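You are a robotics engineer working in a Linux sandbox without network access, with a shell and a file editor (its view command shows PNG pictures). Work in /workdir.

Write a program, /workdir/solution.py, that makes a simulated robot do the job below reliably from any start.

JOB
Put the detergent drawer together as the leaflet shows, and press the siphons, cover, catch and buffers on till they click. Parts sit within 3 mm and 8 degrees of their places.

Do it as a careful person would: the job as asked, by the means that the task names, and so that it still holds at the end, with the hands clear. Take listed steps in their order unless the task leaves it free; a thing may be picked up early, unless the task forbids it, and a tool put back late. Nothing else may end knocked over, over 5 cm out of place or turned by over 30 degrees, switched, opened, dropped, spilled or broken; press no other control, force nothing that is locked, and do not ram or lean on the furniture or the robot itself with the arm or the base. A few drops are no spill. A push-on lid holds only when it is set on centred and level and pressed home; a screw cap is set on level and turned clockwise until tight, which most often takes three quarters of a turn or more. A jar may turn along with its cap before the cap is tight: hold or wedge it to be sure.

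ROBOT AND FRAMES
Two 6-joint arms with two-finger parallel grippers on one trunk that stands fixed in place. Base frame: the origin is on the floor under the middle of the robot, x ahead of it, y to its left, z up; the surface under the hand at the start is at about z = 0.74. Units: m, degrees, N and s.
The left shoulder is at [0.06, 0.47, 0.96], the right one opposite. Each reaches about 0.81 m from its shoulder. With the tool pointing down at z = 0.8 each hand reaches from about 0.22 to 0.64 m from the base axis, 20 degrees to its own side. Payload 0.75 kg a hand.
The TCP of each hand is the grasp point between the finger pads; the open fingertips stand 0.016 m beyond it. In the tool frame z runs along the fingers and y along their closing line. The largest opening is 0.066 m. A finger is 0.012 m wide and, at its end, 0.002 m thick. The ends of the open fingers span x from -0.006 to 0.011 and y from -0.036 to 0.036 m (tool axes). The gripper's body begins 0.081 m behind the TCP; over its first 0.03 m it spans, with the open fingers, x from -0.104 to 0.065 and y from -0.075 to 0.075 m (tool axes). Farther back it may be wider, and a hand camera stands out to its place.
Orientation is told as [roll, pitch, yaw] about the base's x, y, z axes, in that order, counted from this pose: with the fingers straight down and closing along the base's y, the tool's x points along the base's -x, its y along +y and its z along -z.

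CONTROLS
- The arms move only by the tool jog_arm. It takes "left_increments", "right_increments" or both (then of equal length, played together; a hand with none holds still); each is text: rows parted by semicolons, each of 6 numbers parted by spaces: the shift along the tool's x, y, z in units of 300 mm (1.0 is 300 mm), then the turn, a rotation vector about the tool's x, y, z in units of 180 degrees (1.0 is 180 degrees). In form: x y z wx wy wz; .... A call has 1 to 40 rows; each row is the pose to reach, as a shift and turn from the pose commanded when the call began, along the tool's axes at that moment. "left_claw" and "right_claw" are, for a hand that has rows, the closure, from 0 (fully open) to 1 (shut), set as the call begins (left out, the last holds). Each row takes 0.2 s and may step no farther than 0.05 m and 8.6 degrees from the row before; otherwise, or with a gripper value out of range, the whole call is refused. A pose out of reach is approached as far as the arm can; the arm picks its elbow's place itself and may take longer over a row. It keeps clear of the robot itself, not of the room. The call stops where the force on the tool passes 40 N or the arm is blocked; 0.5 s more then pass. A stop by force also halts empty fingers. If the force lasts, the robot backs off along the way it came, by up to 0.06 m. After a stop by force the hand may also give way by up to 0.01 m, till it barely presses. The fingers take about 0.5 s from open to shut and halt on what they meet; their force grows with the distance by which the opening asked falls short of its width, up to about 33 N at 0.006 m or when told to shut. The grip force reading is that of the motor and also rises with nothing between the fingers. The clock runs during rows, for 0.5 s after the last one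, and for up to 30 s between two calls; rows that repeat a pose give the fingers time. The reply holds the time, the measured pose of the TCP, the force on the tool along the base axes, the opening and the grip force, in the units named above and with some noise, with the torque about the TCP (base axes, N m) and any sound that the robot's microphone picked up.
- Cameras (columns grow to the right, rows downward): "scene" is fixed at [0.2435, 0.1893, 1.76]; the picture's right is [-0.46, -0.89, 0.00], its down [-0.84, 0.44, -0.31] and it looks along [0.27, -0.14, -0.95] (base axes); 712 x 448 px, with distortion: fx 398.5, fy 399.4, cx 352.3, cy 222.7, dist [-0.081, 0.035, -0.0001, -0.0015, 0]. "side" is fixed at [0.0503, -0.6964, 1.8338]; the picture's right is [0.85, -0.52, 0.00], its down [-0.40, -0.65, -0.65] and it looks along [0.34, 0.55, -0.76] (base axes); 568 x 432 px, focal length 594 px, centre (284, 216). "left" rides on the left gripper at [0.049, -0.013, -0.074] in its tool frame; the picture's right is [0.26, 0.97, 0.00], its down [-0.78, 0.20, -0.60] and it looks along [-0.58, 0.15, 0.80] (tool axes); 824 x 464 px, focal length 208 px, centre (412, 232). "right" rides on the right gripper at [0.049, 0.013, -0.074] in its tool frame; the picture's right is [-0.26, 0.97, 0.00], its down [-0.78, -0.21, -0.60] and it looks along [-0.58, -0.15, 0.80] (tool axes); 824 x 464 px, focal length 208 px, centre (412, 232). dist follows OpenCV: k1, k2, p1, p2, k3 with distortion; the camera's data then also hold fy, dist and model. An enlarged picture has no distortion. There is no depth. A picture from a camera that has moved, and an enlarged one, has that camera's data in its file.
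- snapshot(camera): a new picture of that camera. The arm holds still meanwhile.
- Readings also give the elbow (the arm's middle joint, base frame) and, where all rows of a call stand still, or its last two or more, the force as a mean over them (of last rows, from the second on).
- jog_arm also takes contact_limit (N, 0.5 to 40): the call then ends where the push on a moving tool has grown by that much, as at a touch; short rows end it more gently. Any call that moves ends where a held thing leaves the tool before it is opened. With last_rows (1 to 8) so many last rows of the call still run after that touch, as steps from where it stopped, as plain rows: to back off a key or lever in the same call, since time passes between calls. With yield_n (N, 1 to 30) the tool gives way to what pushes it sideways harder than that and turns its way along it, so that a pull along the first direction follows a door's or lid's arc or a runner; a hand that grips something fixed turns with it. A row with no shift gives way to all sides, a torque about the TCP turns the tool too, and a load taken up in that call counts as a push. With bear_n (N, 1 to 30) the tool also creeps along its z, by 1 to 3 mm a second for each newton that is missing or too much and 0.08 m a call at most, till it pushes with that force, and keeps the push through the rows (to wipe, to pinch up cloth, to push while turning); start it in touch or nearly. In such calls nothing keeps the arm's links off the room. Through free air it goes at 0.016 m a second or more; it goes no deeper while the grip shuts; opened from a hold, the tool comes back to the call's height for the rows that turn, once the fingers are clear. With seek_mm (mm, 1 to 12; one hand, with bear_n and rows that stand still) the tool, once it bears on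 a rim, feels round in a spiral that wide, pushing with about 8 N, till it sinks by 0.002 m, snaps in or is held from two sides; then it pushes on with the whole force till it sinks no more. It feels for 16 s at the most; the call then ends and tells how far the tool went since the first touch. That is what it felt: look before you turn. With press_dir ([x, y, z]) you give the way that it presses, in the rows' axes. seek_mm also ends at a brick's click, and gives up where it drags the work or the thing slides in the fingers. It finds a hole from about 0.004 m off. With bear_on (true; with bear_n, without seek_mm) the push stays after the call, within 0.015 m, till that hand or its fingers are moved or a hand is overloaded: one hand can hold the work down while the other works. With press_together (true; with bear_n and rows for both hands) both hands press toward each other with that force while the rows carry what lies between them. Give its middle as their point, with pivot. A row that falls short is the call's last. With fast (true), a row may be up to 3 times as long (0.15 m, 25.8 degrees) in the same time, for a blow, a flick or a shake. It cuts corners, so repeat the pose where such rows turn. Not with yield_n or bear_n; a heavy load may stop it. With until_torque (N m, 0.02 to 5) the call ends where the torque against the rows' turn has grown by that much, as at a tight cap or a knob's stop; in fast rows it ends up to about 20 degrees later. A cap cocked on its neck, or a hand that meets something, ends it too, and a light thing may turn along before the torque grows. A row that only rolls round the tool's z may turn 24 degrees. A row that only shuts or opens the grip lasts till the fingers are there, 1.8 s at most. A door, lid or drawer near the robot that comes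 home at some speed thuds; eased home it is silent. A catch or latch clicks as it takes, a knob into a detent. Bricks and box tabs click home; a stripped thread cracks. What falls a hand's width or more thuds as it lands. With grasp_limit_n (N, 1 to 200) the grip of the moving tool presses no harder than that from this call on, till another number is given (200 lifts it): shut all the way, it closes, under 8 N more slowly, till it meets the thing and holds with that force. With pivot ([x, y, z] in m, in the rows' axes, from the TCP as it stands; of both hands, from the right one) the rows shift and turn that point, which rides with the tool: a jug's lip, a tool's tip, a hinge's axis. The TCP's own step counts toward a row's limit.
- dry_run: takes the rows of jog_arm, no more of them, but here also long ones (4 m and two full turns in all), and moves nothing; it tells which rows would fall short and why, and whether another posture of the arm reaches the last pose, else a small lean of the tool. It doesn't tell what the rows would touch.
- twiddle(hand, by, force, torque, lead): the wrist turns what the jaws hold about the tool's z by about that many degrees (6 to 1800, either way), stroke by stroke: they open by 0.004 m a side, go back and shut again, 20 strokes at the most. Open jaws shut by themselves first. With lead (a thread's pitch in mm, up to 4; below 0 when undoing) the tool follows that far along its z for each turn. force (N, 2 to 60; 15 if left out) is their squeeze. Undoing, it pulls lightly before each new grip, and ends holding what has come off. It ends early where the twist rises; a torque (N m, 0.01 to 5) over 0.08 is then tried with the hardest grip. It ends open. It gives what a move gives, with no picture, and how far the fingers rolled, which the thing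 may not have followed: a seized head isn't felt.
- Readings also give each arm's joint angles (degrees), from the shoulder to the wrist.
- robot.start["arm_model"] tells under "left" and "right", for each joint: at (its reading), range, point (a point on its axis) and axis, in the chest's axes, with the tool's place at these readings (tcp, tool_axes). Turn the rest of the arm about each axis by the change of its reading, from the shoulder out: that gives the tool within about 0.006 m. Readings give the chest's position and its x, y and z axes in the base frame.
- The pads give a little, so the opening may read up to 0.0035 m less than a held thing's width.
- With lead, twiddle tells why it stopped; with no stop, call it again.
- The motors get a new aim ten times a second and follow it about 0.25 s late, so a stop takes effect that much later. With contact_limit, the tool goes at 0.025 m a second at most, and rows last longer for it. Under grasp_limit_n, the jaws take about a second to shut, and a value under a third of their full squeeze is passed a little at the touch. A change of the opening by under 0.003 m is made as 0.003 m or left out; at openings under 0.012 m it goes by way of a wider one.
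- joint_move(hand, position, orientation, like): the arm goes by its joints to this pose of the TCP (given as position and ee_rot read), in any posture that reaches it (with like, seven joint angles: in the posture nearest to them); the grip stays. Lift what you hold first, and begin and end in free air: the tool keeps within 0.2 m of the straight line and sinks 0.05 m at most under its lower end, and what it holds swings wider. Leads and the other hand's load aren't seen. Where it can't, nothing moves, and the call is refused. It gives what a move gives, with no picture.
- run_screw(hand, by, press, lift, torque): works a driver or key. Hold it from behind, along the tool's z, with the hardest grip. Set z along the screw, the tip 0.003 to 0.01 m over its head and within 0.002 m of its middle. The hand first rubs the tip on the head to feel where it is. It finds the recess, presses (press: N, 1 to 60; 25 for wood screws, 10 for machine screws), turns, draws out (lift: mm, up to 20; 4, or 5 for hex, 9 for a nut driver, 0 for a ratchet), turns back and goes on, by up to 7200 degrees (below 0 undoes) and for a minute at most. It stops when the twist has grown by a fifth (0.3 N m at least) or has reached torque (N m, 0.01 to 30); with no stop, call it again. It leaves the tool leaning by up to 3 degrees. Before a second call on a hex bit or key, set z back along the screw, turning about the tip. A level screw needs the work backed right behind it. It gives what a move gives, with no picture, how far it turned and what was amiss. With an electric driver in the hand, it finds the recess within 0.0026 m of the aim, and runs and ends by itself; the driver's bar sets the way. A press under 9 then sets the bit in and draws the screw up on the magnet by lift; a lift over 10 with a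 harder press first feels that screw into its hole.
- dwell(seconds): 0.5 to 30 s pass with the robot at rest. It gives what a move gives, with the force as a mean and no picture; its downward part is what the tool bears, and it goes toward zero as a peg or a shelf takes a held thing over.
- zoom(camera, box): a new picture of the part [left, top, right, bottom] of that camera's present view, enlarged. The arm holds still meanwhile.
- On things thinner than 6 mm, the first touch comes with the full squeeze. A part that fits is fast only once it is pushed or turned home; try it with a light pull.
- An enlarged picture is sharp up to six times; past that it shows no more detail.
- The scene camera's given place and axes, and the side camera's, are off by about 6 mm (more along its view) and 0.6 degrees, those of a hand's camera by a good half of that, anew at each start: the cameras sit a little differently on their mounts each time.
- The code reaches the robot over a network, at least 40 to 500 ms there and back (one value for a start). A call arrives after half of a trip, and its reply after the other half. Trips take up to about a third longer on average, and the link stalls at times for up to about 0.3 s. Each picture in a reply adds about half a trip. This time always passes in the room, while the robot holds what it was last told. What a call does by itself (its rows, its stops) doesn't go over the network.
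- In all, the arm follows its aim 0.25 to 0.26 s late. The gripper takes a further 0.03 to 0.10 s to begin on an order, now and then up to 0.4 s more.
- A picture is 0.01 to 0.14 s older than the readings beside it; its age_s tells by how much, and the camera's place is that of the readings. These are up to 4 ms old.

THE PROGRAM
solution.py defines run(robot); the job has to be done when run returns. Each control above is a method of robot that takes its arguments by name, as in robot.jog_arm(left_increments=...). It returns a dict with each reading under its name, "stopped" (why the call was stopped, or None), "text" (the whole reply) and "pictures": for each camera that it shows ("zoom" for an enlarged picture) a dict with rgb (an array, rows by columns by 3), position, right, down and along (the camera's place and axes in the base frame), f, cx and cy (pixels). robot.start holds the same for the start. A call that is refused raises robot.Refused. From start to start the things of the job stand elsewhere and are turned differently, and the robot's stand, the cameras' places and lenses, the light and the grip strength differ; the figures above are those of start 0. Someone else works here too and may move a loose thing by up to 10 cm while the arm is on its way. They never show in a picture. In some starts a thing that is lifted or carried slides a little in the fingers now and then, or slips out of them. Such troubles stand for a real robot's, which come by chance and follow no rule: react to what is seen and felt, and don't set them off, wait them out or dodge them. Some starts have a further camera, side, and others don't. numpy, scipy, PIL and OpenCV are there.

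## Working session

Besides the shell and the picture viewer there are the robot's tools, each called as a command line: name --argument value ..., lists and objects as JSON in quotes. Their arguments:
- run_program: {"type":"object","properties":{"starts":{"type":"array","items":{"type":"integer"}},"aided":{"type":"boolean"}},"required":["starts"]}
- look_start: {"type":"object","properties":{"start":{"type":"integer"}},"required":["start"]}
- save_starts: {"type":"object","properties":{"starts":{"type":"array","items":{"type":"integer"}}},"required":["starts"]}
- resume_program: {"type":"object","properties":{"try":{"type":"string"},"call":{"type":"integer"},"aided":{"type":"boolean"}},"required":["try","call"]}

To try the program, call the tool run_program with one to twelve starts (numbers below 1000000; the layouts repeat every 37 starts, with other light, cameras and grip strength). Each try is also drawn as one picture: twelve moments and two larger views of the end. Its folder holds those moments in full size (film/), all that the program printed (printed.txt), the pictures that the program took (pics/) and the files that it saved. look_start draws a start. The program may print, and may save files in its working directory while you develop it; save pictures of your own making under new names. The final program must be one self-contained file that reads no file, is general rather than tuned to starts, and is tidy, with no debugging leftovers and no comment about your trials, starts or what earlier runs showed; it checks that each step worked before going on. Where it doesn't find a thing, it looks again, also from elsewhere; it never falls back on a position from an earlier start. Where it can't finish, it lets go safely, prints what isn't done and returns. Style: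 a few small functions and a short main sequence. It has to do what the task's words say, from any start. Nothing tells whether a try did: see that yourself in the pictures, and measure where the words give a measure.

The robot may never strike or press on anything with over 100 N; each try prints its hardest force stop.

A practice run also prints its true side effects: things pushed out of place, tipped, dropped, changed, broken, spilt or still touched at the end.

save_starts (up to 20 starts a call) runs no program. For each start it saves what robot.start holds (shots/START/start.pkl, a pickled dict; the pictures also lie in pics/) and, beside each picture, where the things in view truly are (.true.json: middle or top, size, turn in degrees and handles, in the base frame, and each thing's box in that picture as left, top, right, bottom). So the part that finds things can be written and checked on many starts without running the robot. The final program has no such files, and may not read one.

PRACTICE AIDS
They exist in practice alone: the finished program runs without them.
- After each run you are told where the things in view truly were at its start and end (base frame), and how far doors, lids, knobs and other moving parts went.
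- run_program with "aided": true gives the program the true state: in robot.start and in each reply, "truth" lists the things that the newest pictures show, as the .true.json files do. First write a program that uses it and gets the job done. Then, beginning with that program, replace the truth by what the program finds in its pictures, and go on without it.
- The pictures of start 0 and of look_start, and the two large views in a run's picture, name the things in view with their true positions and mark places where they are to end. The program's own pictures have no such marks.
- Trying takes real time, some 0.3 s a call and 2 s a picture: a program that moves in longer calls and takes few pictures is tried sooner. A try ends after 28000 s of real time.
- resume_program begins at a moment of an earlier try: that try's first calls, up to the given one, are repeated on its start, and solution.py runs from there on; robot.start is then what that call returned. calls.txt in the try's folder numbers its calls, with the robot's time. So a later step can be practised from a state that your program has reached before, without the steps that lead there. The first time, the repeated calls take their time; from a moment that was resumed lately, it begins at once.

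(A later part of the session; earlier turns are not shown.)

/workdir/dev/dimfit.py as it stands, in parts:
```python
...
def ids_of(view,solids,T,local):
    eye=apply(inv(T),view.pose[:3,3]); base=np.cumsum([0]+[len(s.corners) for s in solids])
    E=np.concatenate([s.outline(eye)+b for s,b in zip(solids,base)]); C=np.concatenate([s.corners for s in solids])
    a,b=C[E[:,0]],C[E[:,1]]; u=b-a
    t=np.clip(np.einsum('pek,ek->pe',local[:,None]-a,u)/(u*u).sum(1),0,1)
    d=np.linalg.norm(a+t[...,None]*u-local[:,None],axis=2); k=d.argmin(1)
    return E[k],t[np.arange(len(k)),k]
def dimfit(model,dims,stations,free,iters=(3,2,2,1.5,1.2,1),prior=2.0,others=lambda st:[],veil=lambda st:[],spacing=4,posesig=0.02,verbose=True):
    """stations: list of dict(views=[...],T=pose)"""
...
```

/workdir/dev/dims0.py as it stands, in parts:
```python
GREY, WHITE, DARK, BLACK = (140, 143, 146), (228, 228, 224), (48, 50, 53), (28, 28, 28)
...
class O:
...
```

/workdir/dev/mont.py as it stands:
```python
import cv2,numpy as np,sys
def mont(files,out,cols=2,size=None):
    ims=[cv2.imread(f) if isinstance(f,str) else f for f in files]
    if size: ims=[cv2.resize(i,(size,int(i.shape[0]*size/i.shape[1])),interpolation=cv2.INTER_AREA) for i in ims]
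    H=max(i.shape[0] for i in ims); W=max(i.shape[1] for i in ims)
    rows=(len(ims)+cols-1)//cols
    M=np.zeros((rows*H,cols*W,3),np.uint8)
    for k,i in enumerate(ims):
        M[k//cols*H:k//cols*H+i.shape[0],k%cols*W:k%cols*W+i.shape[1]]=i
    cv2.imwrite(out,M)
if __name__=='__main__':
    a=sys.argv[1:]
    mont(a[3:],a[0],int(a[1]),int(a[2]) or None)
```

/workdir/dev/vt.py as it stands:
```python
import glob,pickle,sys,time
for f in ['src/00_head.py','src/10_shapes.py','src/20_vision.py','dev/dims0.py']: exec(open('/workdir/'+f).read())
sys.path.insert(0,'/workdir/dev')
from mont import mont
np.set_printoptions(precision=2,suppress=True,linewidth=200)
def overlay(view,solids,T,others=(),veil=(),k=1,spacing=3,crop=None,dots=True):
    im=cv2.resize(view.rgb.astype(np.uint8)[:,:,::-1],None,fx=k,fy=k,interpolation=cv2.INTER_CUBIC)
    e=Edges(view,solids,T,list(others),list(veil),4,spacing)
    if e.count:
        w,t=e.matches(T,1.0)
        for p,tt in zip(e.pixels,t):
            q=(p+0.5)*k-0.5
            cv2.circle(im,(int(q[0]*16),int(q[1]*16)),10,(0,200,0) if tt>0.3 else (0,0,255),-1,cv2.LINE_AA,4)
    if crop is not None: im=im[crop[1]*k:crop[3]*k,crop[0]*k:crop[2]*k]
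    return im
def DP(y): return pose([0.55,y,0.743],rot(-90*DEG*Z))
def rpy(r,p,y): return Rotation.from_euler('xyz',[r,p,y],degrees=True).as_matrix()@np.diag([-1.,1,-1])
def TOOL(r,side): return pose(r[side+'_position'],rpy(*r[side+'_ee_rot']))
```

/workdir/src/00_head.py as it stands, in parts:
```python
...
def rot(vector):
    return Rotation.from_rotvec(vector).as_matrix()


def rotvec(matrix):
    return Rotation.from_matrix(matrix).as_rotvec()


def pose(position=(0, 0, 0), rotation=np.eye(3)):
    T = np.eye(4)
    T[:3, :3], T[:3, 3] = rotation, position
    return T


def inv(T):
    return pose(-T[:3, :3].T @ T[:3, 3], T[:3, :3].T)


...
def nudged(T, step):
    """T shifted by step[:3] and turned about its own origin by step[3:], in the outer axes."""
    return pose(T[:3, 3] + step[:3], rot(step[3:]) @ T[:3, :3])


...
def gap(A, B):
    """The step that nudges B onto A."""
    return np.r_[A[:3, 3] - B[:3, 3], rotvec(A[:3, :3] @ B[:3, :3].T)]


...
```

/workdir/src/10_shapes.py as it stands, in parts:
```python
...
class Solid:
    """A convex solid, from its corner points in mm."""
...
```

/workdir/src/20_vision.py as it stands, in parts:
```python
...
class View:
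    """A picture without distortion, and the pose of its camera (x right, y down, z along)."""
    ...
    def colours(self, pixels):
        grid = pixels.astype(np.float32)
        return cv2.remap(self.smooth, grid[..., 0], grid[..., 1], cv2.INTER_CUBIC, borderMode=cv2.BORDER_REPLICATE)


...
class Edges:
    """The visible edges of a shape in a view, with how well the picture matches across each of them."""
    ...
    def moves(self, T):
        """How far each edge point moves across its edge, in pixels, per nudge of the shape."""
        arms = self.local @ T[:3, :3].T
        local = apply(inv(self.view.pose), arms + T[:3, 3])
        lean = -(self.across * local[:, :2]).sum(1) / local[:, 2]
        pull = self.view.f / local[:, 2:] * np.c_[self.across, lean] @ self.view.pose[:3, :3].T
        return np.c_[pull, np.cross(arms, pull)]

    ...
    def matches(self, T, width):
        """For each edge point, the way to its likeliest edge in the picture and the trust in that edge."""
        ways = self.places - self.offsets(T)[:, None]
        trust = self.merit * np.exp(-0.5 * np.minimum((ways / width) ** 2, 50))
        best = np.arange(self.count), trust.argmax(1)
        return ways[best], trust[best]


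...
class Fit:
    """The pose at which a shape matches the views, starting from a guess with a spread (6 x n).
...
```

View /workdir/v/a.png

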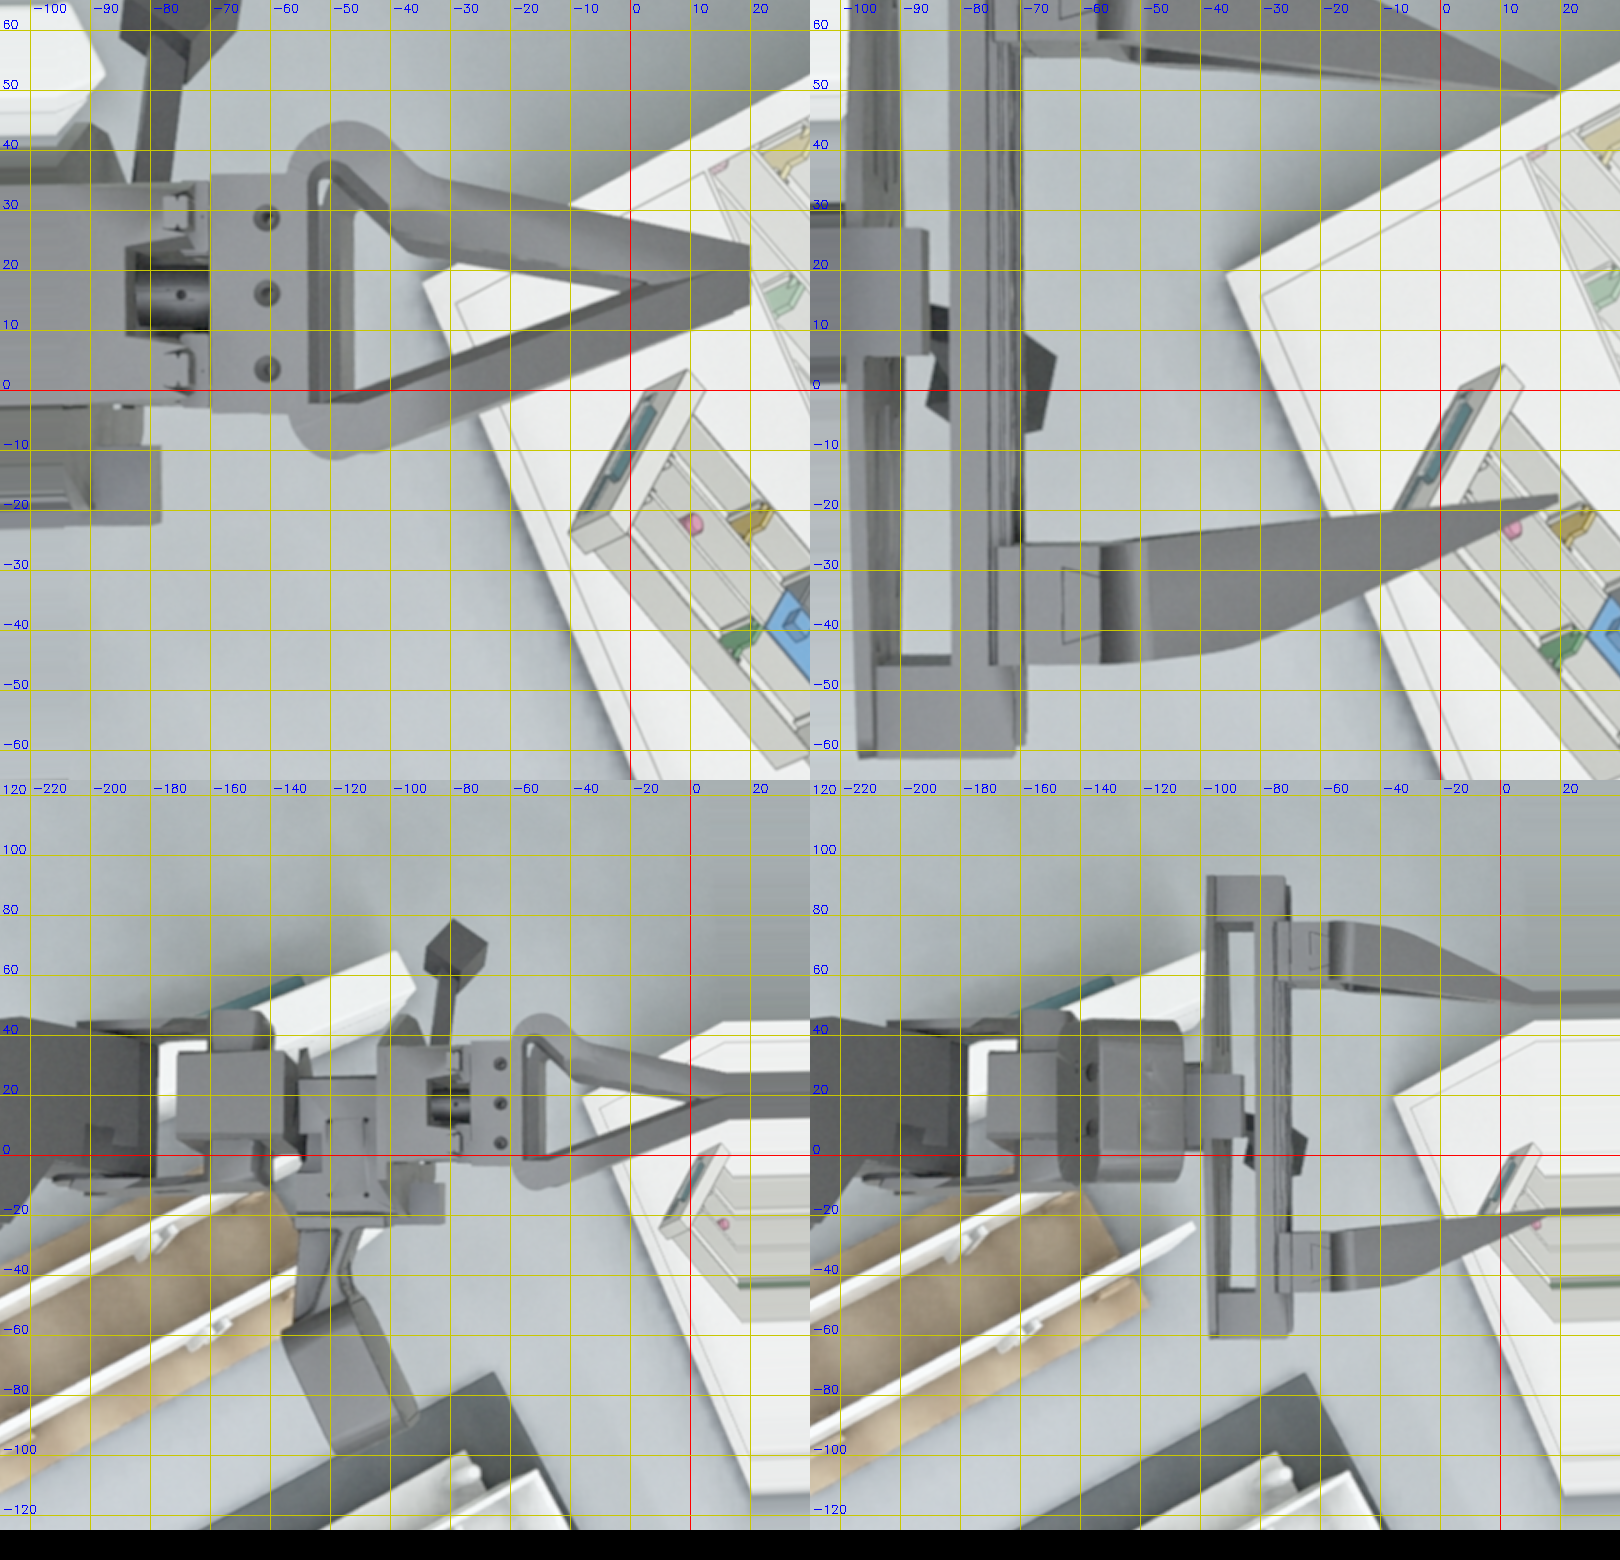

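```bash
cd /workdir && cat >> dev/dims0.py <<'E'
FD=dict(tz=16,tx0=-2,tx1=8,ti=0,to=1.7,bx0=-19.5,bx1=18.3,bi=5.2,bo=23.3,bi0=5.2,bo0=23.3)
def finger(d,w):
    o=O(d)
    P=np.array([(x,y,o.tz) for x in (o.tx0,o.tx1) for y in (o.ti,o.to)]+[(o.bx1,o.bi,-30),(o.bx1,o.bo,-30),(o.bx0,o.bi0,-30),(o.bx0,o.bo0,-30)],float)
    return [Solid((P+[0,w/2,0])*[1,s,1],BLACK) for s in (-1,1)]
E
cat > dev/t11.py <<'E'
exec(open('dev/vt.py').read())
exec(open('dev/dimfit.py').read().split('def dimfit')[0])
o=pickle.load(open('runs/015_start0/out.pkl','rb'))
def nominal(st,side): return inv(TOOL(st,side))@View(st['pictures'][side]).pose
NOM={}
for side in ('left','right'):
    M=[nominal(pickle.load(open(f'shots/{s}/start.pkl','rb')),side) for s in range(20)]
    NOM[side]=pose(np.mean([m[:3,3] for m in M],0),rot(np.mean([rotvec(m[:3,:3]) for m in M],0))); print(side,(NOM[side][:3,3]*1e3),rotvec(NOM[side][:3,:3]).round(4).tolist(),np.std([m[:3,3] for m in M],0)*1e3)
def hv(p,side):
    v=View(p); v.pose=NOM[side]; return v
sp=np.diag([.0035]*3+[.005]*3)
st=[]
for side in ('left','right'):
    V=[(hv(o[f'{side}{c}']['z'],side),o[f'{side}{c}']['r'][side+'_gripper_width']*1e3) for c in (0,0.25,0.5,0.75,0.9)]
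    f=Fit([V[0][0]],finger(FD,66),np.eye(4),sp); print(side,gap(f.pose,np.eye(4))*1e3,f.score); st.append(dict(V=V,T=f.pose))
free=['tx0','to','bx0','bx1','bi','bo','bi0','ti']; dims=dict(FD); d0=dict(FD); n=len(free)
for w in (8,6,5,4,3,3,2,2,1.5,1.5):
    N=n+12; H=np.zeros((N,N)); g=np.zeros(N); sc=[]
    for i,s in enumerate(st):
        for v,wd in s['V']:
            S=finger(dims,wd); C=np.concatenate([x.corners for x in S]); T=s['T']
            dC=np.stack([(np.concatenate([x.corners for x in finger({**dims,k:dims[k]+0.01},wd)])-C)/0.01 for k in free],-1)
            e=Edges(v,S,T,[],[],int(3*w+3),4); ways,trust=e.matches(T,w); trust*=e.plain*(e.local[:,2]>-0.027); M=e.moves(T); E,t=ids_of(v,S,T,e.local)
            dP=dC[E[:,0]]*(1-t)[:,None,None]+dC[E[:,1]]*t[:,None,None]
            J=np.zeros((e.count,N)); J[:,:n]=np.einsum('pk,pkn->pn',M[:,:3]@T[:3,:3],dP); J[:,n+6*i:n+6*i+6]=M
            H+=J.T@(J*trust[:,None]); g+=J.T@(trust*ways); sc.append(trust.sum()/(e.plain*(e.local[:,2]>-0.027)).sum())
    P=np.r_[np.full(n,1/1.**2),np.tile(1/np.diag(sp)**2,2)]; g-=P*np.r_[[dims[k]-d0[k] for k in free],gap(st[0]['T'],np.eye(4)),gap(st[1]['T'],np.eye(4))]
    Cv=np.linalg.inv(H+np.diag(P)); x=Cv@g
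    for j,k in enumerate(free): dims[k]+=x[j]
    for i,s in enumerate(st): s['T']=nudged(s['T'],x[n+6*i:n+6*i+6])
print(np.array(sc),', '.join('%s=%.2f(%.2f)'%(k,dims[k],Cv[j,j]**.5) for j,k in enumerate(free)),[gap(s['T'],np.eye(4))*1e3 for s in st])
mont([overlay(s['V'][k][0],finger(dims,s['V'][k][1]),s['T']) for k in (0,3) for s in st],'v/a.png',2)
pickle.dump((dims,NOM),open('v/fing.pkl','wb'))
E
python3 dev/t11.py
```

```text
left [ 48.5  -12.82 -74.52] [-0.5441, -0.4183, 1.2643] [0.3  0.28 0.27]
right [ 48.76  12.78 -73.55] [-0.4483, -0.5823, 1.7593] [0.48 0.61 0.19]
left [ 2.08 -1.56 -5.91  5.03 13.68  3.38] 0.6302202658230401
right [  0.86   3.6    4.11  -4.43  13.33 -11.28] 0.6132783508105213
[0.9  0.91 0.92 0.92 0.91 0.94 0.94 0.94 0.93 0.93] tx0=-1.93(0.04), to=1.62(0.05), bx0=-18.62(0.19), bx1=16.88(0.16), bi=4.34(0.04), bo=22.52(0.09), bi0=4.62(0.02), ti=-0.00(0.01) [array([ 2.17, -1.77, -5.06,  0.8 ,  2.84, -1.21]), array([ 0.96,  3.77,  5.28, -4.53, -4.87, -8.6 ])]
```

View /workdir/v/a.png

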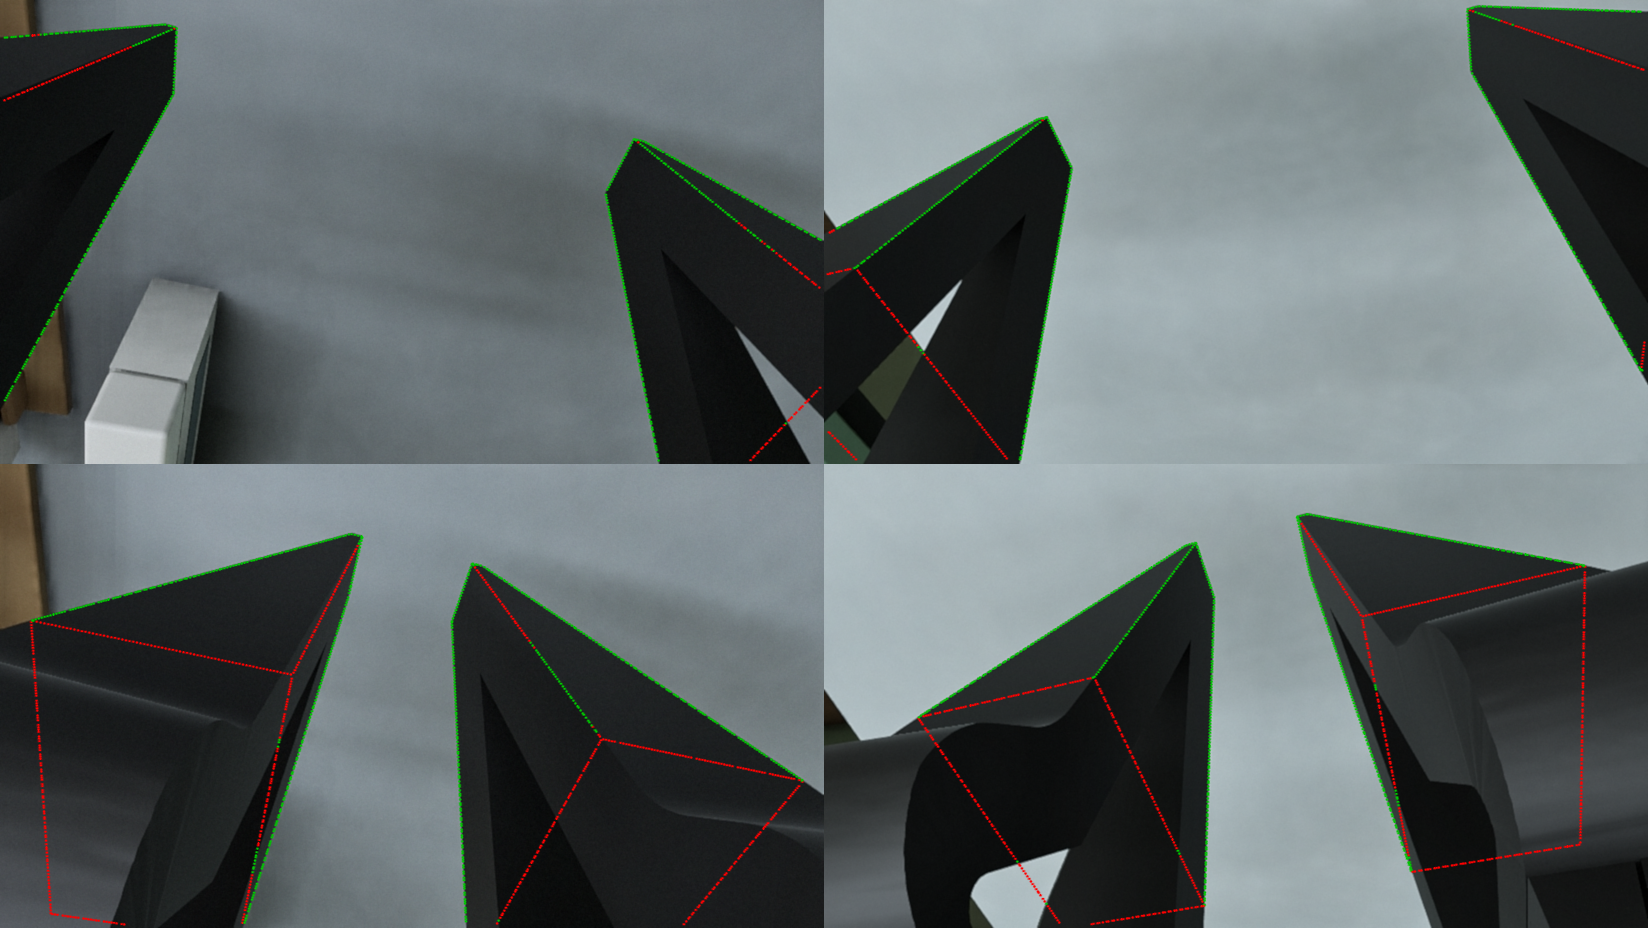

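```bash
cd /workdir && cat > dev/t12.py <<'E'
exec(open('dev/vt.py').read())
dims,NOM=pickle.load(open('v/fing.pkl','rb'))
sp=np.diag([.0035]*3+[.005]*3)
for side in ('left','right'):
    G=[];sc=[]
    for s in list(range(20))+[37,38,74]:
        v=View(pickle.load(open(f'shots/{s}/start.pkl','rb'))['pictures'][side]); v.pose=NOM[side]
        f=Fit([v],finger(dims,66),np.eye(4),sp,spacing=3); G.append(gap(f.pose,np.eye(4))*1e3); sc.append(f.score)
    G=np.array(G); print(side,G.mean(0),G.std(0),np.array(sc),G[:2])
E
python3 dev/t12.py
```

```text
left [ 0.02 -0.27 -0.96  0.59 -2.17 -0.53] [3.49 1.98 3.16 2.36 2.8  2.45] [0.5  0.53 0.46 0.48 0.52 0.53 0.52 0.48 0.51 0.51 0.5  0.53 0.52 0.51 0.53 0.49 0.54 0.52 0.51 0.49 0.5  0.49 0.46] [[ 2.41 -1.84 -6.17  1.93  1.4  -0.85]
 [-4.64  0.4   2.25  6.18 -4.08 -6.86]]
right [ 1.5  -0.38  0.1   0.66 -1.68 -2.22] [3.05 1.99 3.7  2.63 2.31 2.77] [0.49 0.5  0.55 0.52 0.48 0.51 0.53 0.55 0.56 0.5  0.51 0.52 0.56 0.56 0.54 0.53 0.49 0.51 0.47 0.52 0.52 0.52 0.51] [[ 1.43  3.81  3.06  0.68 -5.47 -6.44]
 [ 6.91 -1.28 -2.88  2.75 -4.21 -3.69]]
```

```bash
cd /workdir
python3 - <<'E'
exec(open('dev/vt.py').read())
o=pickle.load(open('runs/015_start0/out.pkl','rb'))
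for k in ('left0','right0','right0.5'):
    a,b=View(o[k]['pic']),View(o[k]['z']); b.pose=a.pose
    px=np.stack(np.meshgrid(np.arange(300,524.),np.arange(170,296.)),-1)
    big=cv2.GaussianBlur(b.rgb,(0,0),2.0); best=[]
    A=a.colours(px).mean(2)
    for dx in np.arange(-0.7,0.71,0.1):
        for dy in np.arange(-0.7,0.71,0.1):
            q=((px+[dx,dy]-a.centre)/a.f*b.f+b.centre).astype(np.float32); B=cv2.remap(big,q[...,0],q[...,1],cv2.INTER_CUBIC).mean(2)
            best.append((np.corrcoef(A.ravel(),B.ravel())[0,1],dx,dy))
    print(k,np.round(max(best),3))
mont([f'shots/{s}/pics/000_scene.png' for s in range(20)],'v/a.png',5,356)
E
```

```text
left0 [ 1.   0.1 -0. ]
right0 [ 1.   0.1 -0. ]
right0.5 [ 1.   0.1 -0.1]
```

View /workdir/v/a.png

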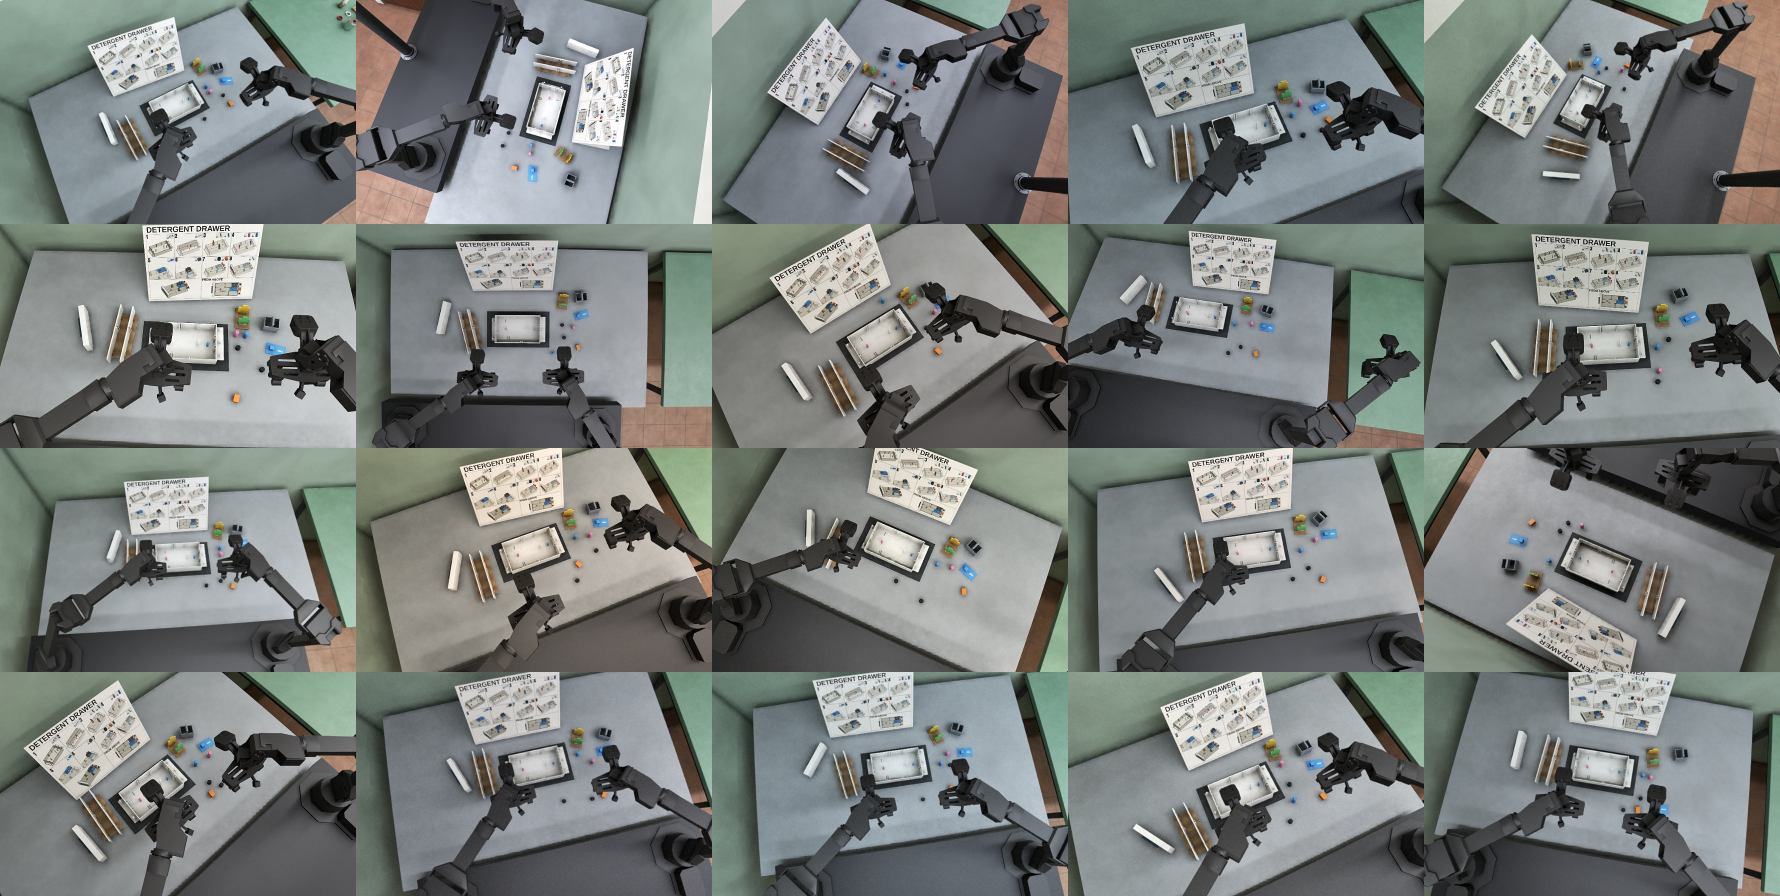

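```bash
cd /workdir && ls && wc -l src/* dev/* && cat src/00_head.py src/10_shapes.py
```

```text
dev
pics
runs
shots
solution.py
src
start0
v
   68 src/00_head.py
   55 src/10_shapes.py
  188 src/20_vision.py
   34 dev/base0.py
   35 dev/dimfit.py
   91 dev/dims0.py
   19 dev/e1.py
   24 dev/e2.py
   34 dev/e3.py
   24 dev/e4.py
   25 dev/kin0.py
   13 dev/mont.py
   12 dev/t1.py
   13 dev/t10.py
   33 dev/t11.py
    9 dev/t12.py
   13 dev/t2.py
    9 dev/t3.py
   17 dev/t4.py
   25 dev/t5.py
   20 dev/t6.py
    7 dev/t7.py
   35 dev/t8.py
   10 dev/t9.py
    9 dev/tri.py
   18 dev/vt.py
  840 total
"""Assemble the detergent drawer with two arms.

Known shapes are fitted to the edges in the pictures. The scene camera finds the parts; the hand
cameras calibrate the arms on the drawer, and measure each part in the fingers and over its seat.
Lengths are metres unless a name or a comment says mm; poses are 4 x 4 matrices.
"""
import itertools

import cv2
import numpy as np
from scipy.ndimage import gaussian_filter1d, maximum_filter1d
from scipy.spatial import ConvexHull
from scipy.spatial.transform import Rotation

MM = 0.001
DEG = np.pi / 180
X, Y, Z = np.eye(3)


class Trouble(Exception):
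    """A step that did not work."""


# ---------------------------------------------------------------- poses

def rot(vector):
    return Rotation.from_rotvec(vector).as_matrix()


def rotvec(matrix):
    return Rotation.from_matrix(matrix).as_rotvec()


def pose(position=(0, 0, 0), rotation=np.eye(3)):
    T = np.eye(4)
    T[:3, :3], T[:3, 3] = rotation, position
    return T


def inv(T):
    return pose(-T[:3, :3].T @ T[:3, 3], T[:3, :3].T)


def apply(T, points):
    return np.asarray(points) @ T[:3, :3].T + T[:3, 3]


def unit(v):
    return v / np.maximum(np.linalg.norm(v, axis=-1, keepdims=True), 1e-12)


def nudged(T, step):
    """T shifted by step[:3] and turned about its own origin by step[3:], in the outer axes."""
    return pose(T[:3, 3] + step[:3], rot(step[3:]) @ T[:3, :3])


def shifted(T, shift):
    return pose(T[:3, 3] + shift, T[:3, :3])


def gap(A, B):
    """The step that nudges B onto A."""
    return np.r_[A[:3, 3] - B[:3, 3], rotvec(A[:3, :3] @ B[:3, :3].T)]


def yaw_of(T):
    return np.arctan2(T[1, 0], T[0, 0])


# ---------------------------------------------------------------- shapes

class Solid:
    """A convex solid, from its corner points in mm."""

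    def __init__(self, corners, colour, sharp=True):
        self.corners = np.asarray(corners, float) * MM
        self.colour, self.sharp = np.array(colour, float), sharp
        hull = ConvexHull(self.corners)
        self.planes = hull.equations[np.unique(hull.equations.round(6), axis=0, return_index=True)[1]]
        face, corner = np.nonzero(hull.neighbors > np.arange(len(hull.neighbors))[:, None])
        sides = np.stack([hull.equations[face, :3], hull.equations[hull.neighbors[face, corner], :3]], 1)
        ends = np.stack([hull.simplices[face, (corner + 1) % 3], hull.simplices[face, (corner + 2) % 3]], 1)
        bent = (sides[:, 0] * sides[:, 1]).sum(1) < 1 - 1e-6
        self.ends, self.sides = ends[bent], sides[bent]
        self.centre = (self.corners.min(0) + self.corners.max(0)) / 2
        self.radius = np.linalg.norm(self.corners - self.centre, axis=1).max()

    def outline(self, eye):
        """Corner numbers of the silhouette edges and the sharp edges seen from the eye."""
        facing = np.einsum('nk,nsk->ns', eye - self.corners[self.ends[:, 0]], self.sides) > 0
        crease = self.sharp & ((self.sides[:, 0] * self.sides[:, 1]).sum(1) < 0.6)
        return self.ends[(facing[:, 0] != facing[:, 1]) | (facing.all(1) & crease)]

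    def hit(self, eye, rays):
        """Numbers of the rays that meet the solid, how far along, and the normals there."""
        to_centre = self.centre - eye
        near = np.nonzero(to_centre @ to_centre - (rays @ to_centre) ** 2 < self.radius ** 2)[0]
        slope = rays[near] @ self.planes[:, :3].T + 1e-12
        reach = -(self.planes[:, :3] @ eye + self.planes[:, 3]) / slope
        enter = np.where(slope < 0, reach, -np.inf)
        first = enter.max(1)
        met = (first > 0) & (first < np.where(slope > 0, reach, np.inf).min(1))
        return near[met], first[met], self.planes[enter[met].argmax(1), :3]

    def distance(self, points):
        """A lower bound of the points' distances from the solid; negative inside it."""
        return (points @ self.planes[:, :3].T + self.planes[:, 3]).max(1)


def box(xs, ys, zs, colour, fillet=0):
    corners = np.array(list(itertools.product(xs, ys, zs)), float)
    if not fillet:
        return Solid(corners, colour)
    outward = np.sign(corners - corners.mean(0))
    octant = unit(np.array([v for v in itertools.product(range(4), repeat=3) if sum(v) == 3], float))
    return Solid((corners[:, None] + fillet * outward[:, None] * (octant - 1)).reshape(-1, 3), colour, False)


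def lathe(x, y, profile, colour, sharp=True):
    """An upright round solid, from (radius, height) pairs."""
    turns = np.arange(32) * np.pi / 16
    return Solid([(x + r * np.cos(a), y + r * np.sin(a), z) for r, z in profile for a in turns], colour, sharp)
```

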